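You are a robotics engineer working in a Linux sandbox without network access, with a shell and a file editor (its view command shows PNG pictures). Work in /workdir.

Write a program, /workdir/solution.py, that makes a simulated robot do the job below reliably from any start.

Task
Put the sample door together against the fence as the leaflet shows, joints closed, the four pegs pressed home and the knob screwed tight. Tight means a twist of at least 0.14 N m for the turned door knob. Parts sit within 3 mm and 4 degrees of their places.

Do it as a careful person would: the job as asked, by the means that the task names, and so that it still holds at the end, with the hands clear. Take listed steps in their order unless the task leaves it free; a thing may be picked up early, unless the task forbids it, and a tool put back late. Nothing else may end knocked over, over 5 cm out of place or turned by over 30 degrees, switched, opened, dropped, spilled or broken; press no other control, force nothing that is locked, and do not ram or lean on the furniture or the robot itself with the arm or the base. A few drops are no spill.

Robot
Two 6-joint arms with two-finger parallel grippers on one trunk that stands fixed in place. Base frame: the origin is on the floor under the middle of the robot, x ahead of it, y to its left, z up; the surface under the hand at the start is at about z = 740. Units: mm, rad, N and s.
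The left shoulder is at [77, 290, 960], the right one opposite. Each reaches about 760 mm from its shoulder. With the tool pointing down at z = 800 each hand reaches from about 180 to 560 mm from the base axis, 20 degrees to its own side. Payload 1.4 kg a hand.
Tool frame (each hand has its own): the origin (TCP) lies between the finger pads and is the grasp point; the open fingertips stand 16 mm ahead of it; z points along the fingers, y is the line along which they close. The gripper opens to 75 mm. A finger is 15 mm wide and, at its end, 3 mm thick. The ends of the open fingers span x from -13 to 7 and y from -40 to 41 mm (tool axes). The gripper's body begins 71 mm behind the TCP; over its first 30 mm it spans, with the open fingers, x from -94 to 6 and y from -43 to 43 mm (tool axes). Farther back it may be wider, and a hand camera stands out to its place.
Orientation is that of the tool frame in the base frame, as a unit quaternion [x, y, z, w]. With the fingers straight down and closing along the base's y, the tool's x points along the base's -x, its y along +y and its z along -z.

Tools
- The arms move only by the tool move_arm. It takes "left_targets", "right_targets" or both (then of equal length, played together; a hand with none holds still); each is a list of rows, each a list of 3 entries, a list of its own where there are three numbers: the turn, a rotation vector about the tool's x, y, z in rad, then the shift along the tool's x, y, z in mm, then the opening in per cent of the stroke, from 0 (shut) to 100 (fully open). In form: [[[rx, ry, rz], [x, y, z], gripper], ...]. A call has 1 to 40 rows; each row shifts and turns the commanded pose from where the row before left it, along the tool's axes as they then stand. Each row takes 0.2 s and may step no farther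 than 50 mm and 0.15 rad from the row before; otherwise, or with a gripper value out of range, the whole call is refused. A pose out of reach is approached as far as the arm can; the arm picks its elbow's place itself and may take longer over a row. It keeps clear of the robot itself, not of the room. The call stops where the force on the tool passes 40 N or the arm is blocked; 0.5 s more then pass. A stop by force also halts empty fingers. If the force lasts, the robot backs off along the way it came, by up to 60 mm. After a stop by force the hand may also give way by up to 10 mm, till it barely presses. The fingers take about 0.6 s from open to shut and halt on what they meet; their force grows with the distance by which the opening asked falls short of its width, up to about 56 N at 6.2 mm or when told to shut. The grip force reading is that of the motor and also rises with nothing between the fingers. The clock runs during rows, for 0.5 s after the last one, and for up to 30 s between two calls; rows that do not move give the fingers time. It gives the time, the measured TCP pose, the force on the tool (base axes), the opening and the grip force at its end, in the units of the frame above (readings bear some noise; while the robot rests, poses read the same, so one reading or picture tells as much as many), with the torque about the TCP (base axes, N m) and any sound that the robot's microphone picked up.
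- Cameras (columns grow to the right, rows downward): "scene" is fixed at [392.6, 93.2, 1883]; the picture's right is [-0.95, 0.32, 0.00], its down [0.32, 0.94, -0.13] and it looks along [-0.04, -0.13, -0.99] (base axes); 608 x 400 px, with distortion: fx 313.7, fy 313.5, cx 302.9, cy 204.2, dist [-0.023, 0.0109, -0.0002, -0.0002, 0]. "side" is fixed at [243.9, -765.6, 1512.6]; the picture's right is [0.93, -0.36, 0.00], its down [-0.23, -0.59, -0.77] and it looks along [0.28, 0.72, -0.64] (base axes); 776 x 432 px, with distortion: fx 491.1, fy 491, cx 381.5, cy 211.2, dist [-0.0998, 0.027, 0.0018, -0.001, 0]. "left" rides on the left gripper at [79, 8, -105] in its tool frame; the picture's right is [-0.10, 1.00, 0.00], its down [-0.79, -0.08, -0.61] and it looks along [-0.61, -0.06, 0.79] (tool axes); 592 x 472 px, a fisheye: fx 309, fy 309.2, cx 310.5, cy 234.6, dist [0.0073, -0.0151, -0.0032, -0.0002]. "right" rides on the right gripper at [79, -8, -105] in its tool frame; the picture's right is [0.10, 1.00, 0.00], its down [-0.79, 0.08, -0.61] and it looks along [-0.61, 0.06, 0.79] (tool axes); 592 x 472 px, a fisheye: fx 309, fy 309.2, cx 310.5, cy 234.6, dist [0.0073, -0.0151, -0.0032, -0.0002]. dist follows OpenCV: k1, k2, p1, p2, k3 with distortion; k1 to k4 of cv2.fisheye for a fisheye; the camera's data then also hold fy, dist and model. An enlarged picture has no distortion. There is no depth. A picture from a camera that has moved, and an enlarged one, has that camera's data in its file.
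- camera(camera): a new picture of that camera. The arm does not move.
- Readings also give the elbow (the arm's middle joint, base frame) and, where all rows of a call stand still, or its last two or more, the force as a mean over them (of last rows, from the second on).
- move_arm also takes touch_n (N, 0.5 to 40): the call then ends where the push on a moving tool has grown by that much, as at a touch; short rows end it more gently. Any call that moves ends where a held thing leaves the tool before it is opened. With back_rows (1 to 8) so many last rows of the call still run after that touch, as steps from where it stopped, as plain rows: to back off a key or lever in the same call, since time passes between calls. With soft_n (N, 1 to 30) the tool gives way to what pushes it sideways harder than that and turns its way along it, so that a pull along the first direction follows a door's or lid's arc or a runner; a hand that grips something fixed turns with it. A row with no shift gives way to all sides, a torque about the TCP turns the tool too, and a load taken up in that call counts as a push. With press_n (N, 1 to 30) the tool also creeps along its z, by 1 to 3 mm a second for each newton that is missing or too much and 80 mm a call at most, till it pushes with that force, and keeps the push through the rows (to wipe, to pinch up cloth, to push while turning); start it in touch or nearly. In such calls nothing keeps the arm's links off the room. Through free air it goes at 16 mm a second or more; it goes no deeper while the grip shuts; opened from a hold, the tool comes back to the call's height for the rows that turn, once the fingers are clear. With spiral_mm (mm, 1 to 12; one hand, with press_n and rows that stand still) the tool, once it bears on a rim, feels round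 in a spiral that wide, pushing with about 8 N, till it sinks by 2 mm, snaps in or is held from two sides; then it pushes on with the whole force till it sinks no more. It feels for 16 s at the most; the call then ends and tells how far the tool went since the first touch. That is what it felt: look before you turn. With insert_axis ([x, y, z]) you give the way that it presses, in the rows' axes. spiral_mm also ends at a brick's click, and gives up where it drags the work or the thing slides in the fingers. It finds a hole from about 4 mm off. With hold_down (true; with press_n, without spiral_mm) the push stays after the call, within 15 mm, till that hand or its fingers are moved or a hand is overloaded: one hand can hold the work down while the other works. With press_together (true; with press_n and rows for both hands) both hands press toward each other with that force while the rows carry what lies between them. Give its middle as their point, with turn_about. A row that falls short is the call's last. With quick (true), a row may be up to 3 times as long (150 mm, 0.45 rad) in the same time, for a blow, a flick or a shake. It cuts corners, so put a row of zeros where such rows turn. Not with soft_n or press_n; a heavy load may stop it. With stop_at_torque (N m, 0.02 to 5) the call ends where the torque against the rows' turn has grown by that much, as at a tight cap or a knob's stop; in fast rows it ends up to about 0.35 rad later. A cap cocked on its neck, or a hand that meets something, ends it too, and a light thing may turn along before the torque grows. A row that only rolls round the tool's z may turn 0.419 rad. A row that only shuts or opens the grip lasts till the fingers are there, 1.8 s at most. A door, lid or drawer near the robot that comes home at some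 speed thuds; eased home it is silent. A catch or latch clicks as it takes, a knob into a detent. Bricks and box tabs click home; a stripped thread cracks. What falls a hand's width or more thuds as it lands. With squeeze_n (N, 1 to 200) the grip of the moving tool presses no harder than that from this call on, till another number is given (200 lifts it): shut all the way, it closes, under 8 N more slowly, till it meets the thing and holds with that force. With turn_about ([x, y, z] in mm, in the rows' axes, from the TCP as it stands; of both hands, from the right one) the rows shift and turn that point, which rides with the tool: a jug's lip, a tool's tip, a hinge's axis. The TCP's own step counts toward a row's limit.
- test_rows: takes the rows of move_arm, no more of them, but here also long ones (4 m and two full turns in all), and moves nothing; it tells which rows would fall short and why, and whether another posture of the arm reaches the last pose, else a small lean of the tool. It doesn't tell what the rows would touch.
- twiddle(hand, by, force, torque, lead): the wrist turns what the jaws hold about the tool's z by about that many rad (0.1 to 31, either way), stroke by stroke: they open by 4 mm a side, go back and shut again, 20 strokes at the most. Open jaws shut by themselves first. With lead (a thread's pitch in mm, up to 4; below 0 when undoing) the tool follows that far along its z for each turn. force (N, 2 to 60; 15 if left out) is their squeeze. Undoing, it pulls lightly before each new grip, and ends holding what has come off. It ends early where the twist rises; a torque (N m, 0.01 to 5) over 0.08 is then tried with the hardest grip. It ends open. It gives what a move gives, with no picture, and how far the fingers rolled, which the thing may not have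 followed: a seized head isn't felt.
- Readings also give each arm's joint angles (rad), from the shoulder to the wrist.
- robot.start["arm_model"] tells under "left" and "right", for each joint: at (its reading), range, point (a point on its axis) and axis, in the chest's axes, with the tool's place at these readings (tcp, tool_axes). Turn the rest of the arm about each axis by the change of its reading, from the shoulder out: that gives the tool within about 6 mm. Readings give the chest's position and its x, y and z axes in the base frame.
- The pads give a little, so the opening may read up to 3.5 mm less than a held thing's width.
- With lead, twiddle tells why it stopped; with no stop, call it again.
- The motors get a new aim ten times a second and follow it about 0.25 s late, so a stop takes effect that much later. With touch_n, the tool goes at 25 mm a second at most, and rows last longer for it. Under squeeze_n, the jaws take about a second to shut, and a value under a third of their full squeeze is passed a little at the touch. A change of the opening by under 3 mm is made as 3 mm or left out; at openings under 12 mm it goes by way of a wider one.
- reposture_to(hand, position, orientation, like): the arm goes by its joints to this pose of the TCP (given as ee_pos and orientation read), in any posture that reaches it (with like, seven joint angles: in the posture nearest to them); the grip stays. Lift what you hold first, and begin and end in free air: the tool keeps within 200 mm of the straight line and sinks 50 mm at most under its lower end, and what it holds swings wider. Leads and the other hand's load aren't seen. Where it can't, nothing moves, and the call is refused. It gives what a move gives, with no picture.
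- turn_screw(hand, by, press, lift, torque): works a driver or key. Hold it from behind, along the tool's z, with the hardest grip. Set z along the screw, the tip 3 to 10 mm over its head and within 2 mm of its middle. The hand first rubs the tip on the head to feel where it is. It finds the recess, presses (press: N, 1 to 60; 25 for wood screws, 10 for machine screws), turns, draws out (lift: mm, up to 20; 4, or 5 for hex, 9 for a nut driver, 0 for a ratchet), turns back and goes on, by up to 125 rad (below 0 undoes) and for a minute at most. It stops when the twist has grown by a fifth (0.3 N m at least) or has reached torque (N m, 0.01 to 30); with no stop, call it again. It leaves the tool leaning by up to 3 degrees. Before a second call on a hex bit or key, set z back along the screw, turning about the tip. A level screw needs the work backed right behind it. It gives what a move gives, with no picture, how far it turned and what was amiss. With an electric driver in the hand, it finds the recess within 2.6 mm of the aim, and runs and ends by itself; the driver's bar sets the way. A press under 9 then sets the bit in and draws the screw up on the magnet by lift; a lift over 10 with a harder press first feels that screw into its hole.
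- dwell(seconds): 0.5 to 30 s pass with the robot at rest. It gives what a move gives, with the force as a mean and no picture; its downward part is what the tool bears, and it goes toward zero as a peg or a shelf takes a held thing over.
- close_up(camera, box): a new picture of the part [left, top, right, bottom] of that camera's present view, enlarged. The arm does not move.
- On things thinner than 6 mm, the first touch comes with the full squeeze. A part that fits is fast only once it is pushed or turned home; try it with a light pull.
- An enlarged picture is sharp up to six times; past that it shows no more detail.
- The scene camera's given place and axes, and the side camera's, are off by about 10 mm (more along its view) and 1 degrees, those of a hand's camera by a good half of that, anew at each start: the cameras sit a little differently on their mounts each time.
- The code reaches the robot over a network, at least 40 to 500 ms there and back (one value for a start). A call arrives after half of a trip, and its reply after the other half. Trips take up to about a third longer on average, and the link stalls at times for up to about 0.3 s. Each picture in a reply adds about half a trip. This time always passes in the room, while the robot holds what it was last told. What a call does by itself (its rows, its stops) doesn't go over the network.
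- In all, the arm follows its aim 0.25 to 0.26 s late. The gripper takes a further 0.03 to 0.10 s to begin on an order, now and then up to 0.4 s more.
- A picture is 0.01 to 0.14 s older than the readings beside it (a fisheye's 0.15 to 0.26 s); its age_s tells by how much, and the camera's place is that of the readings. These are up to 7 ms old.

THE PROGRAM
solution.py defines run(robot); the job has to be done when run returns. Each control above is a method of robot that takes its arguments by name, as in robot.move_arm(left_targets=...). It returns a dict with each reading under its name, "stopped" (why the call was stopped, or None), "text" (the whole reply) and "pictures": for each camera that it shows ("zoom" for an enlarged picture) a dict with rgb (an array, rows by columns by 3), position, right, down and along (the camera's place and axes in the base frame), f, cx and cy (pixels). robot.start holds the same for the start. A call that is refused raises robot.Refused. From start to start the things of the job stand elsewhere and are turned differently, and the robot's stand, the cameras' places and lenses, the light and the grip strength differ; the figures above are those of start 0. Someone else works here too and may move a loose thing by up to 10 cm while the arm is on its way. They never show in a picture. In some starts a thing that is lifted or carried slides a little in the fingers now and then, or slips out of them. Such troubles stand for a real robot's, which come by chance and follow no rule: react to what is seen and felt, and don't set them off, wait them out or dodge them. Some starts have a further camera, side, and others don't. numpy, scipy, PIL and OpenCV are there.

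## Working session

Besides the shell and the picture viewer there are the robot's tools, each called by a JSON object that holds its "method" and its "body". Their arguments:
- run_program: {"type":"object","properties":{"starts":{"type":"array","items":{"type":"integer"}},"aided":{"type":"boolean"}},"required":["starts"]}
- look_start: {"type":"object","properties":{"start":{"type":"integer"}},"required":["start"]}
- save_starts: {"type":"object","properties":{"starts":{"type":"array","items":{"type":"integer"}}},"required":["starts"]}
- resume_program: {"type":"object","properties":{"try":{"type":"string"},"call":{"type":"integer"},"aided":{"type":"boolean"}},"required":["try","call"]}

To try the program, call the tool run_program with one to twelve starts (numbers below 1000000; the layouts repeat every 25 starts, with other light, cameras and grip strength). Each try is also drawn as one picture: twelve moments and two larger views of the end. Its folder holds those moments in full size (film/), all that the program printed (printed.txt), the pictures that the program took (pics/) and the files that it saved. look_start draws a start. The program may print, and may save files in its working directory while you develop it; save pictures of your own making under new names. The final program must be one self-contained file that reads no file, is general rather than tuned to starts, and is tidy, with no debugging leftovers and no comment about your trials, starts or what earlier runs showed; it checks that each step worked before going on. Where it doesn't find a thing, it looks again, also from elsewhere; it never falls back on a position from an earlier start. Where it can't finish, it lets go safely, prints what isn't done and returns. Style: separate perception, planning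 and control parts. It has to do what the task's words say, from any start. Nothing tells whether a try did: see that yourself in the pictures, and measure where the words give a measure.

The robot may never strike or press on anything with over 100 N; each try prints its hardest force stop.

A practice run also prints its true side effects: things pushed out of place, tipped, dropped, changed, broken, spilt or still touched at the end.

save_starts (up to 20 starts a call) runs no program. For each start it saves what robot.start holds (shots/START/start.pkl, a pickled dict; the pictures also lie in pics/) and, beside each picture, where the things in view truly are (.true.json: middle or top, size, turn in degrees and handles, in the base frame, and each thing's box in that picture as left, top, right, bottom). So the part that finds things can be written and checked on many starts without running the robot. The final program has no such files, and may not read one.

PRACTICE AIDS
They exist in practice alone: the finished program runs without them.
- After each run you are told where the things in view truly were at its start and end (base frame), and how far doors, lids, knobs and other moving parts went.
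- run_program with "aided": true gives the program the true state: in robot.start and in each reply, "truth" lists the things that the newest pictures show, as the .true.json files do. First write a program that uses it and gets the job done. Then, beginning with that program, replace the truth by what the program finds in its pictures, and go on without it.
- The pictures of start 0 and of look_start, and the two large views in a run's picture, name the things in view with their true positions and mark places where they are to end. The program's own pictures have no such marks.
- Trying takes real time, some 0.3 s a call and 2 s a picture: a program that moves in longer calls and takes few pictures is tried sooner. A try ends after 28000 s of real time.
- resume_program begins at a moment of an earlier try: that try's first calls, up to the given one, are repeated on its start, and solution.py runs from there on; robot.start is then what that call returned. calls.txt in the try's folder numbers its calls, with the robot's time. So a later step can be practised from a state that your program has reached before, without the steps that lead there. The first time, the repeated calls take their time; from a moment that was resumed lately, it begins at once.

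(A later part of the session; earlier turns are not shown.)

```bash
cd /workdir; cat src/60_skills.py
```

```text
# ----------------------------------------------------------------------------
# Control: handling the parts
# ----------------------------------------------------------------------------

PARKED = np.array([-1.05, 0.0, 1.8, 1.3, math.pi / 2, 0.0])
LOOKOUTS = ((-40, 90, 130, 0, 0.3), (-90, 130, 100, -1.2, 0.2), (-20, 250, 90, 0, 0.3), (-20, 380, 150, 0, 0.4),
            (-140, 380, 130, 0, 0), (-140, 200, 130, 0, 0), (-140, 20, 130, 0, 0))
COARSE = spread(1.5, 1.2, 1.3, 1.5)
UNKNOWN_HEIGHT = spread(0.3, 0.01, 2, 0.03)
UP = np.array([0.0, 0.0, 1.0])
HOVER = 3.5
SLIDING_FORCE = 0.6
TIGHT = 0.2
PITCH = 0.7
PEG_SEAT = 3.0
SLIPPING_SQUEEZE = 32


class Worker:
    """Picks, places and pushes parts with one hand at a time, while the other keeps out of the way."""

    def __init__(self, robot):
        self.robot = robot
        self.bench = Bench(robot)
        self.arms = [Arm(robot, side) for side in ("left", "right")]
        self.planner = Planner(self.arms, self.bench)
        for arm in self.arms:
            arm.calibration = Calibration(arm.chain, self.bench.frame)

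    def lift_needed(self, arm, tool):
        """How far a tool pose has to rise till the hand, and what it holds, clear everything on the kit."""
        points = [carry(tool, finger_shape(0).corners), carry(tool, HAND.corners)]
        if arm.held:
            points.append(carry(tool @ arm.hold, arm.held.shape.corners))
        tops = [carry(part.pose, part.shape.corners)[:, 2].max() + 14 for part in self.bench.parts]
        return max([TRAVEL_HEIGHT] + tops) - np.vstack(points)[:, 2].min()

    def lift_off(self, arm):
        """Lift a held part a little. A peg that sits tight in its holder is pulled; anything else that sticks is left."""
        start = arm.tool
        in_holder = arm.held.kind == "peg" and abs(arm.load[1, 3] - HOLDER_Y) < 10
        for pull in (0, 5, 10, 15) if in_holder else (0,):
            arm.line(raised(start, 20), 7, pull * UP, arm.hold[:3, 3])
            if arm.tool[2, 3] > start[2, 3] + 9:
                return
        kind = arm.held.kind
        arm.line(start, force=NO_FORCE)
        self.let_go(arm)
        raise Trouble(f"the {kind} is stuck")

    def rise(self, arm):
        if arm.held and self.lift_needed(arm, arm.tool) > 30:
            self.lift_off(arm)
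        height = self.lift_needed(arm, arm.tool)
        if height > 5:
            high = raised(arm.tool, height)
            if arm.calibration.margins(np.array([arm.tool, high])).min() > 0.01:
                arm.line(high, pace=10)
            else:
                arm.dip(-height, TIP)

    def park(self, arm):
        if not arm.parked:
            self.rise(arm)
            arm.swing(arm.calibration.tool(PARKED, arm.play), pace=40)
            arm.parked = True

    def survey(self):
        for arm in self.arms:
            self.park(arm)
        self.bench.survey()

    def look_out(self, arm, x, y, z, yaw, tilt):
        """Look at the arm's own side of the kit from high up. Gives the view."""
        side = 1 if arm.side == "left" else -1
        arm.swing(pointing(x, side * y, z, side * yaw, tilt))
        return self.bench.look(arm)[0]

    def employ(self, arm):
        """Get a hand ready to move over the kit. The first time, it gets its bearings."""
        for other in self.arms:
            if other is not arm:
                self.park(other)
        arm.parked = False
        if arm.mount is None:
            arm.calibration = Calibration(arm.chain, self.bench.frame)
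            for lookout in LOOKOUTS[:3]:
                self.look_out(arm, *lookout)
        self.rise(arm)

    def scout(self, kind):
        """Look for a missing part with the hands' cameras."""
        for arm, lookout in itertools.product(self.arms, LOOKOUTS):
            if self.bench.missing(kind):
                self.employ(arm)
                with contextlib.suppress(Trouble):
                    self.bench.find_missing([self.look_out(arm, *lookout)])

    def travel(self, arm, tool):
        """Go over a tool pose. A load that juts out toward the leaflet is drawn back first."""
        self.employ(arm)
        jutting = carry(arm.load, arm.held.shape.corners)[:, 0].max() - KIT_HALF[0] if arm.held else 0
        if jutting > 10:
            arm.line(shifted(arm.tool, x=-jutting), pace=20)
        arm.swing(raised(tool, max(self.lift_needed(arm, tool), 15)))

    def reach_for(self, arm, part, tool):
        """Go over a tool pose, given in a part's frame, and look. Tells if the part lies as was thought."""
        planned = grip_frame(arm, part.kind, part.pose)
        self.travel(arm, planned @ tool)
        self.bench.inspect(arm, part)
        return np.all(np.abs(gap(planned, grip_frame(arm, part.kind, part.pose))) < spread(5, 5))

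    def pick(self, arm, part, grip):
        """Shut the fingers on a part under the hand, and see how they hold it."""
        arm.set_opening(grip.opening)
        arm.line(raised(grip_frame(arm, part.kind, part.pose) @ grip.tool, 22))
        if self.bench.look(arm, part)[1].shares[part] < 0.25:
            raise Trouble(f"the {part.kind} has gone from under the hand")
        frame = grip_frame(arm, part.kind, part.pose)
        if grip.opening - grip.width < 12:
            arm.settle(raised(frame @ grip.tool, 20), spread(1, 1, 2, 1.5), TIP)
        arm.line(frame @ grip.tool, pace=5)
        arm.settle(frame @ grip.tool, COARSE if part.kind in FLAT_PARTS else spread(0.9, 3, 1, 1.2))
        if part.kind in ROUND_PARTS:
            part.pose = frame
        if part.kind == "peg" and part.has_fallen:
            arm.dip(carry(arm.tool, finger_shape(0).corners)[:, 2].min() - part.bottom, TIP)
        arm.shut()
        if not grip.width - 7 < arm.opening < grip.width + 3:
            raise Trouble(f"the fingers missed the {part.kind}")
        self.bench.parts.remove(part)
        arm.held, arm.hold = part, clamped(part.kind, inverse(arm.tool) @ part.pose)
        part.doubt = spread(1.2, 1, 0.2, 0.6) if is_level(part) else spread(3, 6)
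        self.bench.look(arm)
        part.doubt = np.maximum(part.doubt, spread(1.5, 1.5))

    def take(self, part, goal, aside=False):
        """Pick a part up in a grip that serves at its goal, and give the arm; or only put it aside.

        On the way it may be drawn nearer, or set down for a new grip.
        """
        for _ in range(10):
            plan = self.planner.fetch(part, goal, aside)
            if plan is None:
                self.draw_near(part, goal)
                continue
            arm, grip, final = plan
            if self.reach_for(arm, part, grip.tool):
                self.pick(arm, part, grip)
                if final:
                    return arm
                self.set_down(arm, goal, aside)
                if aside:
                    return None
        raise Trouble(f"the {part.kind} doesn't stay where it is seen")

    def draw_near(self, part, goal):
        plan = self.planner.drag(part, goal) if part.kind in ("board", "tongued stile") else None
        if plan is None:
            raise Trouble(f"no hand can take the {part.kind}")
        self.shove(part, lambda: plan[1], plan[0])

    def set_down(self, arm, goal, aside=False):
        """Put the held part on a free piece of the mat."""
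        self.rise(arm)
        self.bench.look(arm)
        plan = self.planner.parking(arm, goal, aside)
        if not plan:
            raise Trouble(f"there is no free place for the {arm.held.kind}")
        arm.hold = inverse(plan[1].tool)
        self.put(arm, lambda: plan[2], spread(3, 3, 1.5, 1.5))

    def holding_at(self, arm, place):
        """The tool's pose that has the held part at a place."""
        return grip_frame(arm, arm.held.kind, place) @ inverse(arm.hold)

    def carry_to(self, arm, aim):
        """Carry the held part to over its aim, and look from there."""
        self.travel(arm, self.holding_at(arm, aim()))
        self.bench.look(arm)
        if arm.held.kind in FLAT_PARTS:
            above = self.holding_at(arm, raised(aim(), THICKNESS + 6))
            arm.line(above)
            arm.settle(above, 2 * COARSE)
        arm.line(self.holding_at(arm, raised(aim(), HOVER + 2)), pace=6)

    def line_up(self, arm, aim, tolerance, point=(0, 0, 0)):
        """Hold a point of the part just so over its aim that a dip will end there."""
        for _ in range(3):
            self.bench.look(arm)
            lever = carry(arm.hold, point)
            target = shifted(self.holding_at(arm, aim()), *(HOVER * arm.plunge(lever)))
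            if arm.is_at(target, 1.3 * tolerance, lever, dipping=True):
                return
            arm.settle(target, tolerance, lever, dipping=True)

    def put(self, arm, aim, tolerance, point=(0, 0, 0)):
        """Set the held part down on the mat. The aim is a function, as every look may correct it."""
        self.carry_to(arm, aim)
        self.line_up(arm, aim, tolerance, point)
        for _ in range(3 if arm.held.kind in FLAT_PARTS else 6):
            height = gap(aim(), arm.load)[2]
            if height > 0.6 or arm.held.kind in ROUND_PARTS:
                arm.dip(max(height + 0.6, 1.5 * (arm.held.kind in ROUND_PARTS)), arm.hold[:3, 3])
            if height - gap(aim(), arm.load)[2] < 0.4 and height < 3:
                break
        load = arm.load
        if lean_of(load) > 0.6:
            self.let_go(arm, shifted(load, z=-Body(arm.held.kind, load).bottom), level_doubt(4, 5))
        else:
            self.let_go(arm, flat(*load[:2, 3], yaw_of(load)), level_doubt(1.5, 1))

    def let_go(self, arm, place=None, doubt=UNKNOWN_HEIGHT):
        """Open the fingers on a part that rests at a place, or else level where the hand has it, and see where it is."""
        part, load = arm.held, arm.load
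        arm.held = None
        self.bench.parts.append(part)
        part.pose = place if place is not None else load if lean_of(load) > 0.6 else facing(load, yaw_of(load))
        part.doubt = doubt
        arm.set_opening(arm.opening + 2 + 2 * FINGER_ROOM)
        self.rise(arm)
        self.bench.look(arm, part)

    def withdraw(self, arm, x):
        """Draw the held part back out of the frame, turning it straight about the end that is least far in."""
        load = arm.load
        yaw = round(yaw_of(load) / math.pi) * math.pi
        behind = load[0, 3] - abs(math.sin(yaw_of(load))) * arm.held.shape.high[1]
        for place in (behind, min(x, behind)):
            arm.line(self.holding_at(arm, flat(place, load[1, 3], yaw, load[2, 3] + 0.5)), 3, NO_FORCE)
        self.bench.unsettle()

    def get_behind(self, part, aim, side, along):
        """Set the fingers just off a flat part's +x or -x side. Gives the arm and its tool's pose in the part's frame."""
        back = flat(6 * side, 0)
        for _ in range(3):
            way = self.planner.way(part, pushers(part.kind, side, along), [part.pose @ back, aim()])
            if way is None:
                raise Trouble(f"no hand can push the {part.kind}")
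            arm, grip = way
            if self.reach_for(arm, part, back @ grip.tool):
                arm.set_opening(grip.opening)
                start = part.pose @ back
                arm.line(start @ grip.tool, pace=6)
                arm.settle(start @ grip.tool, spread(1.2, 1, 1.3, 1.5), TIP)
                return arm, shifted(grip.tool, y=-arm.error(start @ grip.tool, TIP)[:3] @ start[:3, 1])
        raise Trouble(f"the {part.kind} doesn't stay where it is seen")

    def note_push(self, arm, part, tool):
        reached = arm.tool @ inverse(tool)
        part.pose, part.doubt = flat(*reached[:2, 3], yaw_of(reached)), level_doubt(2.5, 2)
        self.bench.unsettle()

    def guide(self, arm, part, aim, tool, mouth):
        """Push a stile over the tips of both tenons by short steps, looking after each to keep it on its line.

        Gives the tool's pose in the stile's frame as corrected, and whether the stile went on squarely.
        """
        x, y = part.pose[:2, 3]
        reached = []
        for _ in range(12):
            x = min(x + 4, part.pose[0, 3] + 8)
            y = np.clip(y + np.clip(aim()[1, 3] - part.pose[1, 3], -3, 3), part.pose[1, 3] - 6, part.pose[1, 3] + 6)
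            arm.line(flat(x, y) @ tool, 3, np.array([SLIDING_FORCE, 0, 0]))
            before = part.pose
            self.note_push(arm, part, tool)
            part.pose = flat(max(before[0, 3], part.pose[0, 3]), before[1, 3])
            self.bench.look(arm, part)
            square = abs(yaw_of(part.pose)) < 0.025
            reached.append(part.pose[0, 3])
            if reached[-1] > mouth + (6 if square else 0) or (len(reached) > 4 and np.ptp(reached[-4:]) < 1):
                break
        return shifted(tool, y=y - part.pose[1, 3]), square and reached[-1] > mouth - 1

    def shove(self, part, aim, side, force=0.0, along=0, mouth=None):
        """Slide a flat part over the mat to its aim, with the fingers against its +x or -x side."""
        arm, tool = self.get_behind(part, aim, side, along)
        square = True
        if mouth is not None:
            tool, square = self.guide(arm, part, aim, tool, mouth)
        if square:
            start, place = part.pose, aim()
            direction = -side * place[:3, 0]
            length = np.linalg.norm(gap(start, place)[:3])
            for way in [*np.arange(10, length - 4, 20), length]:
                target = blend(start, place, way / max(length, 1e-6)) @ tool
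                arm.line(target, 5, NO_FORCE)
                short = arm.error(target, TIP)[:3] @ direction
                if short > 7:
                    break
            if force:
                arm.line(shifted(target, *(direction * (1 - short))), 5, force * direction)
            self.note_push(arm, part, tool)
        arm.line(raised(part.pose @ flat(6 * side, 0) @ tool, 4), force=NO_FORCE)
        self.rise(arm)
        self.bench.look(arm, part)

    def steer(self, rail, side, place):
        """Swing a rail's free end sideways to where a pose has it, by shutting the fingers round its tenon."""
        way = self.planner.way(rail, tenon_grips(side), [place])
        if way is None:
            raise Trouble("no hand can reach the rail's tenon")
        arm, grip = way
        self.travel(arm, place @ grip.tool)
        arm.set_opening(grip.opening)
        arm.line(place @ grip.tool, pace=6)
        self.bench.look(arm)
        arm.settle(place @ grip.tool, np.r_[2, 0.5, spread(0, 1.5, 1.5, 2)[2:]], TIP)
        arm.set_opening(grip.width - 0.5)
        arm.set_opening(grip.opening)
        self.bench.unsettle()
        self.rise(arm)
        self.bench.look(arm, rail)

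    def seek(self, arm, aim):
        """Lower the held peg till it goes into its hole, or the knob till it drops over the stud."""
        for _ in range(3):
            self.carry_to(arm, aim)
            seeker = Seeker()
            for _ in range(4):
                self.line_up(arm, lambda: shifted(aim(), *seeker.best()), spread(0.4, 5, 1.2, 1.3))
                for _ in range(2):
                    if gap(aim(), arm.load)[2] > -2.5:
                        arm.dip(gap(aim(), arm.load)[2] + 4, arm.hold[:3, 3])
                if arm.held.kind == "peg" and self.sink(arm, aim()) > 5.5:
                    return
                eye = self.bench.look(arm)[0].pose[:3, 3]
                foot, rim = arm.held.pose[:3, 3], aim()[:3, 3]
                if arm.held.kind == "knob" and foot[2] < rim[2] - 2.2:
                    return
                touching = eye + (foot - eye) * (eye[2] - rim[2]) / (eye[2] - foot[2])
                arm.hold = inverse(arm.tool) @ shifted(arm.load, *(touching - foot))
                seeker.missed((touching - rim)[:2])
                arm.dip(-HOVER, arm.hold[:3, 3])
        raise Trouble(f"the {arm.held.kind} doesn't find its seat")

    def sink(self, arm, hole):
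        """Let the held peg down its hole with a light push. Gives how deep it has gone."""
        force = 0.0
        while force < 9 and arm.load[2, 3] > PEG_SEAT + 0.5:
            height = arm.load[2, 3]
            target = self.holding_at(arm, pose((*hole[:2, 3], max(height - 4, PEG_SEAT - 2))))
            arm.line(target, 2, -force * UP, arm.hold[:3, 3])
            if arm.load[2, 3] > height - 1.5:
                force += 4
        arm.relax()
        return hole[2, 3] - arm.load[2, 3]

    def press(self, arm, snaps):
        """Press the held peg harder and harder till more snaps than these have been heard.

        Where the wrist is too soft for a push straight down, the push leans away from the shoulder.
        """
        joints, point = arm.joints, carry(arm.hold, (0, 0, (THICKNESS - PEG_SEAT) / 2))
        bearing = arm.calibration.bearing(arm.load)
        for force, sway in [(force, 0) for force in range(9, 31, 3)] + [(28, -0.08), (28, 0.08), (24, 0), (30, 0)]:
            pushes = (rotation((0, 0, bearing)) @ (share, sway, -1) * force for share in np.arange(0.05, 0.56, 0.05))
            push = next((push for push in pushes if arm.can_push(joints, push, point)), None)
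            if arm.snaps == snaps and push is not None:
                arm.push(joints, push, point)
        arm.push(joints, NO_FORCE, point)
        self.bench.unsettle()

    def start_thread(self, arm, stud):
        """Set the held knob on the stud and turn it with a push, so that its thread takes."""
        tool = flat(0, 0, -heading(inverse(arm.hold))) @ inverse(arm.hold)
        first, last = self.planner.sweep(arm, stud(), tool)
        arm.hold = inverse(flat(0, 0, first - arm.calibration.bearing(stud())) @ tool)
        self.seek(arm, stud)
        arm.line(arm.tool, force=-4 * UP, point=arm.hold[:3, 3])
        arm.orbit(arm.tool, arm.load[:3, 3], last - first, force=-8 * UP)
        arm.relax()
        self.bench.unsettle()
        self.bench.look(arm)
        if arm.load[2, 3] > STUD_TOP - 4:
            raise Trouble("the knob hasn't gone down over the stud")
        self.let_go(arm)

    def close_on(self, arm, knob, stud, tool, squeeze):
        """Look at the knob between the open fingers, and shut them on it."""
        knob.pose, knob.doubt = pose((*stud()[:2, 3], knob.pose[2, 3])), spread(0.7, 0.01, 1.5, 0.03)
        self.bench.unsettle()
        self.bench.look(arm, knob)
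        arm.settle(facing(knob.pose, heading(arm.tool)) @ tool, spread(1, 10, 1.3, 1.5))
        arm.shut(squeeze)
        if not 24 < arm.opening < 34:
            raise Trouble("the fingers missed the knob")

    def screw(self, arm, knob, stud, grip):
        """Screw the knob down, stroke by stroke, in a grip that slips once it is tight.

        A first stroke with open fingers shows how much of the twist comes from the arm's own friction.
        """
        first, last = self.planner.sweep(arm, knob.pose, grip.tool)
        self.travel(arm, facing(knob.pose, first) @ grip.tool)
        arm.set_opening(grip.opening)
        self.bench.look(arm)
        arm.line(facing(knob.pose, first) @ grip.tool, pace=5)
        arm.orbit(facing(knob.pose, first) @ grip.tool, knob.pose[:3, 3], last - first)
        friction, squeeze, tight_strokes = arm.twist, SLIPPING_SQUEEZE, 0
        for _ in range(math.ceil(12 * math.tau / (first - last))):
            arm.orbit(facing(knob.pose, last) @ grip.tool, knob.pose[:3, 3], first - last)
            self.close_on(arm, knob, stud, grip.tool, squeeze)
            push = 6 if knob.pose[2, 3] > STUD_TOP - 7.5 else 2
            arm.orbit(arm.tool, knob.pose[:3, 3], last - first, PITCH * (last - first) / math.tau, -push * UP)
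            tight_strokes = tight_strokes + 1 if arm.twist - friction > TIGHT else 0
            if not tight_strokes and knob.pose[2, 3] < THICKNESS + 1 and arm.twist - friction > TIGHT / 2:
                squeeze += 6
            arm.relax()
            arm.set_opening(grip.opening)
            if tight_strokes == 2:
                break
        self.bench.unsettle()
        self.rise(arm)
        self.bench.look(arm, knob)
        if tight_strokes < 2 or knob.pose[2, 3] > THICKNESS + 2:
            raise Trouble("the knob hasn't come tight on its seat")

    def recover(self):
        """After trouble, get both hands empty and clear of the parts."""
        self.bench.stale = True
        for arm in (arm for arm in self.arms if not arm.parked):
            if arm.held and arm.is_shut:
                arm.held.pose, arm.held.doubt = arm.load, UNKNOWN_HEIGHT
                self.bench.parts += [arm.held] * bool(arm.held.bottom < ground(self.bench.bodies, arm.held.middle))
                arm.held = None
            if arm.held:
                self.unload(arm)
            else:
                arm.relax()
                arm.set_opening(arm.opening + 10)
            self.rise(arm)

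    def unload(self, arm):
        """Let go of a part safely: where it is if it stands on something, else on a free piece of the mat."""
        arm.relax()
        part = arm.held
        part.pose = arm.load
        clear = part.bottom - float(ground(self.bench.bodies, part.middle))
        if clear > 2:
            try:
                return self.set_down(arm, Goal([], usual_grips(part.kind)), aside=True)
            except Trouble:
                if not arm.held or arm.is_shut:
                    raise
            part.pose = arm.load
            arm.dip(part.bottom - float(ground(self.bench.bodies, part.middle)), arm.hold[:3, 3])
        return self.let_go(arm)
```

```bash
cd /workdir; cat src/70_job.py src/38_bench.py
```

```text
# ----------------------------------------------------------------------------
# The job
# ----------------------------------------------------------------------------

TRIES = 8


class Job:
    """Does whatever the bench shows to be next in the leaflet's order, till nothing is left."""

    def __init__(self, robot):
        self.worker = Worker(robot)
        self.bench = self.worker.bench
        self.door = Door(self.bench)
        self.begun = set()
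        self.tries = collections.Counter()
        self.pushes = collections.Counter()
        self.silent = collections.Counter()
        self.closed_at = None
        self.tight = False

    def next_step(self):
        """What isn't done yet, and the method with its arguments that does it; None when the door is finished."""
        filled, strays = self.door.filled(), self.door.strays()
        empty = next((slot for slot in SLOTS if slot not in filled), None)
        short = self.short_slots(filled)
        holes = [] if empty else [functools.partial(self.door.hole, slot, side, filled[slot]) for slot, side in HOLES]
        pegged = [self.door.standing_at("peg", hole()) in self.bench.built_in for hole in holes]
        wanted = empty.kind if empty else "knob" if all(pegged) else "peg"
        if strays and (short or [part.kind for part in strays] != [wanted]):
            return f"clearing the {strays[0].kind} out of the way", self.clear, strays[0]
        upcoming = TONGUED if TONGUED in filled and filled[TONGUED].pose[0, 3] < TONGUED.mouth - 10 else empty
        crooked = set(short) <= {upcoming} and self.crooked_rail(upcoming, filled)
        if crooked:
            return f"squaring the rails for {upcoming.name}", self.square, crooked, filled
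        if short:
            last = list(filled)[-1]
            slot = next((slot for slot in short if slot in RAILS and last is not TONGUED), last)
            return f"pushing {slot.name} home", self.push_home, slot, filled[slot]
        if empty:
            return f"laying {empty.name}", self.lay, empty
        if not all(pegged):
            number = pegged.index(False)
            return f"pressing peg {number + 1} home", self.fit_peg, holes[number], filled[HOLES[number][0]]
        if not self.tight:
            return "screwing the knob tight", self.fit_knob, functools.partial(self.door.stud, filled[TONGUED])
        return None

    def short_slots(self, filled):
        """The slots whose parts have yet to be pushed home.

        The tongued stile takes all others along. It is closed by a firm push, and again if it has given since.
        """
        if TONGUED in filled and filled[TONGUED].pose[0, 3] > TONGUED.mouth:
            return [TONGUED] if self.closed_at is None or filled[TONGUED].pose[0, 3] < self.closed_at - 0.9 else []
        return [slot for slot, part in filled.items() if slot.lacking(part) > 2.5]

    def crooked_rail(self, slot, filled):
        """The rail whose rear tenon has to be set right before a slot's part can come in; None if both will do."""
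        if slot not in (*BOARDS, TONGUED):
            return None
        outward = [(self.door.tenon(rail, filled[rail], -1)[1] - filled[GROOVED].pose[1, 3]) * side - HOLE_Y
                   for rail, side in zip(RAILS, both(1))]
        narrowest, widest, skew = (-1.2, 1.2, 2.5) if slot is TONGUED else (-2.5, 6, 3.5)
        if narrowest < sum(outward) < widest and abs(outward[1] - outward[0]) / 2 < skew:
            return None
        return RAILS[np.argmax(np.abs(outward))]

    def choose(self, kind, goal):
        """The loose part of a kind to take next: one that is in the way, else the nearest that a hand can take."""
        if not any(part.kind == kind for part in self.door.loose()):
            self.worker.survey()
            self.worker.scout(kind)
        strays = self.door.strays()
        parts = sorted((part for part in self.door.loose() if part.kind == kind),
                       key=lambda part: (part not in strays, not is_level(part), round(part.middle[0] / 20), -abs(part.middle[1])))
        if not parts:
            raise Trouble(f"no loose {kind} is to be seen")
        return next((part for part in parts if len(parts) == 1 or self.worker.planner.fetch(part, goal)), parts[0])

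    def clear(self, part):
        self.worker.take(part, Goal([], usual_grips(part.kind)), aside=True)

    def lay(self, slot, part=None):
        """Set a part down at the entry of its slot. One that has got stuck on its way in is drawn back first."""
        arm = self.worker.take(part or self.choose(slot.kind, slot.goal), slot.goal)
        if part and arm.load[0, 3] > slot.entry[0, 3] + 2:
            self.worker.withdraw(arm, slot.entry[0, 3])
        self.pushes[slot] = 0
        tolerance = spread(1.5, 1.5, 1.2, 1) if slot in BOARDS else np.r_[1.5, 0.6, spread(0, 0.7, 1.2, 1)[2:]]
        point = (-slot.rear * 99, 1, 0) if slot in RAILS else (0, 0, 0)
        self.worker.put(arm, lambda: self.door.entry(slot), tolerance, point)

    def push_home(self, slot, part):
        """Push a part home, more firmly the second time. If it stays short after that, lay it anew."""
        tries = self.pushes[slot]
        self.pushes[slot] += 1
        if tries >= (4 if slot is TONGUED else 2) and slot.lacking(part) > 2.5 and not self.door.pegged:
            self.lay(slot, part)
        elif slot is TONGUED:
            self.close(part)
        else:
            self.worker.shove(part, lambda: self.door.home(slot, part), slot.rear, 8.0 if tries else 3.0)
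        if slot.lacking(part) <= 2.5:
            self.pushes[slot] = 0
            filled = self.door.filled()
            for held in RAILS if slot is TONGUED else {slot} & {*BOARDS}:
                self.bench.tie(filled[held], filled[GROOVED], filled[GROOVED].pose @ inverse(GROOVED.place) @ held.place)

    def close(self, stile):
        """Push the tongued stile over the tenons. If one end hangs back, that end is pushed level first."""
        x, yaw = stile.pose[0, 3], yaw_of(stile.pose)
        if abs(yaw) > 0.02 and TONGUED.mouth - 3 < x < TONGUED.place[0, 3] - 4:
            aim = flat(x + HOLE_Y * abs(yaw) + 2, 3 * self.door.middle_line(TONGUED) - 2 * stile.pose[1, 3])
            self.worker.shove(stile, lambda: aim, TONGUED.rear, 4.0, along=math.copysign(80, yaw))
            return
        self.worker.shove(stile, lambda: self.door.home(TONGUED, stile), TONGUED.rear, 8.0,
                          mouth=TONGUED.mouth if x < TONGUED.mouth + 4 else None)
        if TONGUED.lacking(stile) <= 2:
            self.closed_at = min(stile.pose[0, 3], TONGUED.place[0, 3] + 0.3)
        elif stile.pose[0, 3] < TONGUED.mouth:
            self.pushes[TONGUED] += 1

    def square(self, slot, filled):
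        rail = filled[slot]
        place = shifted(slot.place, x=-slot.lacking(rail), y=filled[GROOVED].pose[1, 3])
        self.worker.steer(rail, slot.rear, place)

    def fit_peg(self, hole, stile):
        """A peg is home once it has been heard to snap in. If it stays high, the frame is closed again first."""
        goal = Goal([hole(), raised(hole(), PEG_SEAT - THICKNESS)], usual_grips("peg"))
        standing = self.door.standing_at("peg", hole())
        peg = standing or self.choose("peg", goal)
        arm = self.worker.take(peg, goal)
        snaps = arm.snaps
        if standing:
            self.worker.sink(arm, hole())
        else:
            self.worker.seek(arm, hole)
        self.door.pegged = self.door.filled()
        self.bench.built_in.update(self.door.pegged.values())
        self.worker.press(arm, snaps)
        height = max(arm.load[2, 3], PEG_SEAT)
        self.worker.let_go(arm, pose((*hole()[:2, 3], height)))
        if arm.snaps == snaps:
            if height > PEG_SEAT + 3:
                self.closed_at = None
                raise Trouble("the peg sticks in its hole")
            self.silent[peg] += 1
            if self.silent[peg] < 3:
                raise Trouble("the peg hasn't snapped in")
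            print(f"While {self.task}: it is down as far as it goes, but it wasn't heard to snap in.")
        self.bench.tie(peg, stile, raised(hole(), PEG_SEAT - THICKNESS))

    def fit_knob(self, stud):
        goal = Goal([raised(stud(), -8)], round_grips("knob", (TURNING_TILT,)))
        knob = self.door.standing_at("knob", stud())
        if knob is None:
            knob = self.choose("knob", goal)
            self.worker.start_thread(self.worker.take(knob, goal), stud)
        self.bench.built_in.add(knob)
        grip = goal.grips[0]
        arm = max(self.worker.arms, key=lambda arm: np.subtract(*self.worker.planner.sweep(arm, knob.pose, grip.tool))
                  - 0.8 * arm.parked)
        self.worker.screw(arm, knob, stud, grip)
        self.tight, self.closed_at = True, None

    def advance(self):
        """Do the next step. Tells if there was none left."""
        if self.bench.stale:
            self.worker.survey()
        step = self.next_step()
        if step is None:
            return True
        self.task, method, *arguments = step
        if self.task not in self.begun:
            self.begun.add(self.task)
            self.tries.clear()
        self.tries[self.task] += 1
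        method(*arguments)
        return False

    def run(self):
        self.task = "finding the parts"
        for _ in range(120):
            try:
                if self.advance():
                    self.worker.survey()
                    if self.next_step() is None:
                        print("The door is finished.")
                        return
            except Trouble as trouble:
                print(f"While {self.task}: {trouble}.")
                self.tries["trouble"] += 0.4
                with contextlib.suppress(Trouble):
                    self.worker.recover()
            if max(self.tries.values(), default=0) > TRIES:
                break
        print(f"Not done: {self.task} and the steps after it.")
        with contextlib.suppress(Trouble):
            self.worker.recover()
            for arm in self.worker.arms:
                self.worker.park(arm)


def run(robot):
    Job(robot).run()

# ----------------------------------------------------------------------------
# Perception: keeping track of the bench
# ----------------------------------------------------------------------------

LIKELY_KIT = flat(485, -30, 0, TABLE_HEIGHT + KIT_HEIGHT)
LEAST_DOUBT = level_doubt(0.3, 0.12)
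STILL_THERE = 0.28


class Trouble(Exception):
    """A step didn't work out."""


def is_level(body):
    return body.doubt[3] < 0.01


def on_sight_line(eye, seen, before):
    """A picture hardly tells how far off a small thing is. In the hand it stays put, or it slides along its axis."""
    sight, away = unit(seen[:3, 3] - eye), before[:3, 3] - eye
    distance = sight @ away
    if np.linalg.norm(distance * sight - away) > 1.6 and abs(sight @ before[:3, 2]) < 0.9:
        distance = np.linalg.lstsq(np.stack([sight, before[:3, 2]], axis=1), away, rcond=None)[0][0]
    return pose(eye + distance * sight, seen[:3, :3])


class Bench:
    """Where the kit and its parts are, as the cameras have shown them."""

    def __init__(self, robot):
        self.robot = robot
        self.kit = Body("kit", np.eye(4))
        self.parts = []
        self.built_in = set()
        self.ties = {}
        self.frame = LIKELY_KIT
        self.felt = {}
        self.stale = True

    @property
    def bodies(self):
        return [self.kit] + self.parts

    def others(self, *parts):
        return [body for body in self.bodies if body not in parts]

    def of_kind(self, kind):
        return [part for part in self.parts if part.kind == kind]

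    def missing(self, kind):
        return LOOSE_PARTS[kind] - len(self.of_kind(kind))

    def tie(self, part, host, place):
        """A part that sits fast on another is no longer judged by itself: it goes where its host goes."""
        self.built_in.add(part)
        self.ties[part] = host, inverse(host.pose) @ place
        self.move_tied()

    def move_tied(self):
        for part, (host, place) in self.ties.items():
            part.pose = host.pose @ place

    def unsettle(self):
        """After a push, any part of the door may have moved a little."""
        for part in self.parts:
            if abs(part.middle[1]) < 140:
                part.doubt = np.maximum(part.doubt, level_doubt(1.2, 1))

    def overview(self):
        """Enlarged views of the kit and the table round it from the scene camera."""
        picture = self.robot.camera(camera="scene")["pictures"]["scene"]
        whole = find_kit(picture, self.frame)
        if whole is None:
            raise Trouble("the kit board doesn't show in the scene camera")
        self.frame = stated_pose(picture) @ inverse(whole.pose)
        views = []
        for y in (-310, 0, 310):
            corners = whole.pixels(np.array(box((-230, 190), (y - 190, y + 190), (0,)), float))
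            limits = np.r_[np.maximum(corners.min(axis=0), 0), np.minimum(corners.max(axis=0), whole.size - 1)]
            picture = self.robot.close_up(camera="scene", box=[int(limit) for limit in limits])["pictures"]["zoom"]
            place = inverse(self.frame) @ stated_pose(picture)
            view = View(picture, place, about_origin(place, np.diag(spread(2, 0.2, 4, 0.3) ** 2)))
            view.balance([self.kit], whole.felt)
            Fit(view, self.bodies, [self.kit], {}, (5, 4, 3, 2))
            views.append(view)
        return views

    def survey(self):
        """With both hands empty and out of the way, check the known parts and find the missing ones."""
        views = self.overview()
        known, self.parts, unsure = self.parts, [], []
        holder = [Body("peg", flat(x, HOLDER_Y, 0, PEG_FOOT), level_doubt(0.5, 0.01)) for x in HOLDER_XS]
        for part in known or [Body("grooved stile", flat(FENCE_X - 19, 0), level_doubt(2, 1))] + holder:
            view, rest = clearest(views, part.middle), [self.kit] + [other for other in known if other is not part]
            seen = Body(part.kind, part.pose, np.maximum(part.doubt, level_doubt(1.5, 1)))
            if part not in self.ties and examine(view, rest, seen)[0] > STILL_THERE:
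                if np.linalg.norm(seen.middle - part.middle) > 2:
                    part.pose, part.doubt = seen.pose, seen.doubt
                self.parts.append(part)
            elif part in self.built_in:
                self.parts.append(part)
            elif (standing_out(view, rest + [part], part) or 0) > 0.4:
                unsure.append(part)
        self.move_tied()
        self.find_missing(views)
        for part in unsure:
            if self.missing(part.kind) and not any(overlap(part, other) for other in self.parts):
                self.parts.append(part)
        self.stale = False

    def find_missing(self, views):
        for kind in LOOSE_PARTS:
            if self.missing(kind):
                self.parts += search(views, self.bodies, kind, self.missing(kind))

    def hand_view(self, arm):
        """A picture from a hand, set where the arm's calibration has it."""
        picture = arm.picture()
        if arm.mount is None:
            rough = View(picture, arm.tool @ arm.stated_mount, None)
            rough.balance(self.bodies + hand_bodies(arm.tool, arm.opening))
            arm.mount = fit_mount(picture, arm.stated_mount, np.diag(spread(6, 0.4) ** 2), arm.opening, rough.felt)[0].pose
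        camera, covariance = arm.calibration.expect(arm.joints, arm.play, arm.mount)
        view = View(picture, camera, covariance, hand_bodies(arm.tool, arm.opening))
        if arm.held:
            arm.held.pose = arm.tool @ arm.hold
            view.riders.append(arm.held)
        view.balance(self.bodies + view.riders, self.felt.get(arm.side))
        return view

    def align(self, view, unsure):
        """Fit a hand's camera, and the parts, to its picture."""
        bodies = self.bodies + view.riders
        wanted = [body for body in bodies if body.kind not in ("fingers", "palm") and body not in self.ties]
        priors = {item: item.pose for item in [view] + wanted}
        ahead = carry(view.pose, [[0, 0, 150]])
        if pixel_doubt(view, ahead, view.pose[:3, 3], view.covariance) > 5:
            place_camera(view, bodies)
            view.balance(bodies, view.felt)
            priors.update({rider: rider.pose for rider in view.riders})
        fit = Fit(view, bodies, wanted, priors)
        for body in (body for body in unsure if body in wanted):
            alone = fit_alone(view, bodies, body, fit.priors[body])
            if alone.beats(fit, body):
                fit = Fit(view, bodies, wanted, fit.priors | {body: alone.priors[body]}, (4, 2.5, 2))
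            body.pose = fit.poses[body]
        return fit

    def look(self, arm, *unsure):
        """Look through a hand's camera. This corrects the arm's calibration, the parts in view and the one held."""
        view = self.hand_view(arm)
        unsure = [*unsure, arm.held] if arm.held else unsure
        before = {body: body.pose for body in self.parts + view.riders}
        expected, covariance = view.pose, view.covariance
        for widening in (1, 3, 8):
            view.covariance = covariance * widening ** 2
            fit = self.align(view, unsure)
            if fit.share > 0.4:
                break
            view.pose = expected
            for body, place in before.items():
                body.pose = place
        else:
            raise Trouble(f"the kit doesn't show as expected in the {arm.side} camera")
        arm.calibration.learn(view.pose, fit.covariance)
        self.felt[arm.side] = view.felt
        if arm.held:
            tool = view.pose @ inverse(arm.mount)
            if arm.held.kind in ROUND_PARTS and arm.held.doubt[2] > 1:
                arm.held.pose = on_sight_line(view.pose[:3, 3], arm.held.pose, tool @ arm.hold)
            arm.hold = inverse(tool) @ arm.held.pose
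        for part in (part for part in self.parts if part not in self.ties):
            if fit.counts[part] > 100 and fit.shares[part] < 0.4:
                self.follow(view, part, fit.shares[part])
            elif fit.shares[part] > 0.3 and is_level(part):
                part.doubt = np.maximum(fit.doubts[part], LEAST_DOUBT)
        self.move_tied()
        return view, fit

    def follow(self, view, part, share):
        """Look near by for a part that fits badly where it was."""
        seen = Body(part.kind, part.pose, np.maximum(part.doubt, level_doubt(6, 3)))
        score = examine(view, self.others(part), seen)[0]
        if score > max(FOUND, share + 0.1):
            part.pose, part.doubt = seen.pose, np.maximum(part.doubt, level_doubt(1, 0.5))
        elif share < 0.2:
            self.stale = True

    def inspect(self, arm, part):
        """Look at a part before touching it: is it there, and which way round? If not, is it near by?"""
        part.doubt = np.maximum(part.doubt, level_doubt(2, 1.5))
        view, _ = self.look(arm, part)
        others = self.others(part)
        options = [Body(part.kind, part.pose, np.maximum(part.doubt, level_doubt(2, 1.5)))]
        if part.kind in FLAT_PARTS:
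            options.append(reversed_body(options[0]))
        elif part.bottom > ground(others, part.middle) - 2:
            options += postures(part.kind, view.pose[:3, 3], part.middle, others)
        score, seen = likeliest(view, others, options)
        if score < STILL_THERE:
            self.stale = True
            seen = next(iter(search([view], others, part.kind, 1)), None)
        if seen is None:
            raise Trouble(f"the {part.kind} isn't where it was")
        if seen is not options[0]:
            part.pose, part.doubt = seen.pose, seen.doubt
```

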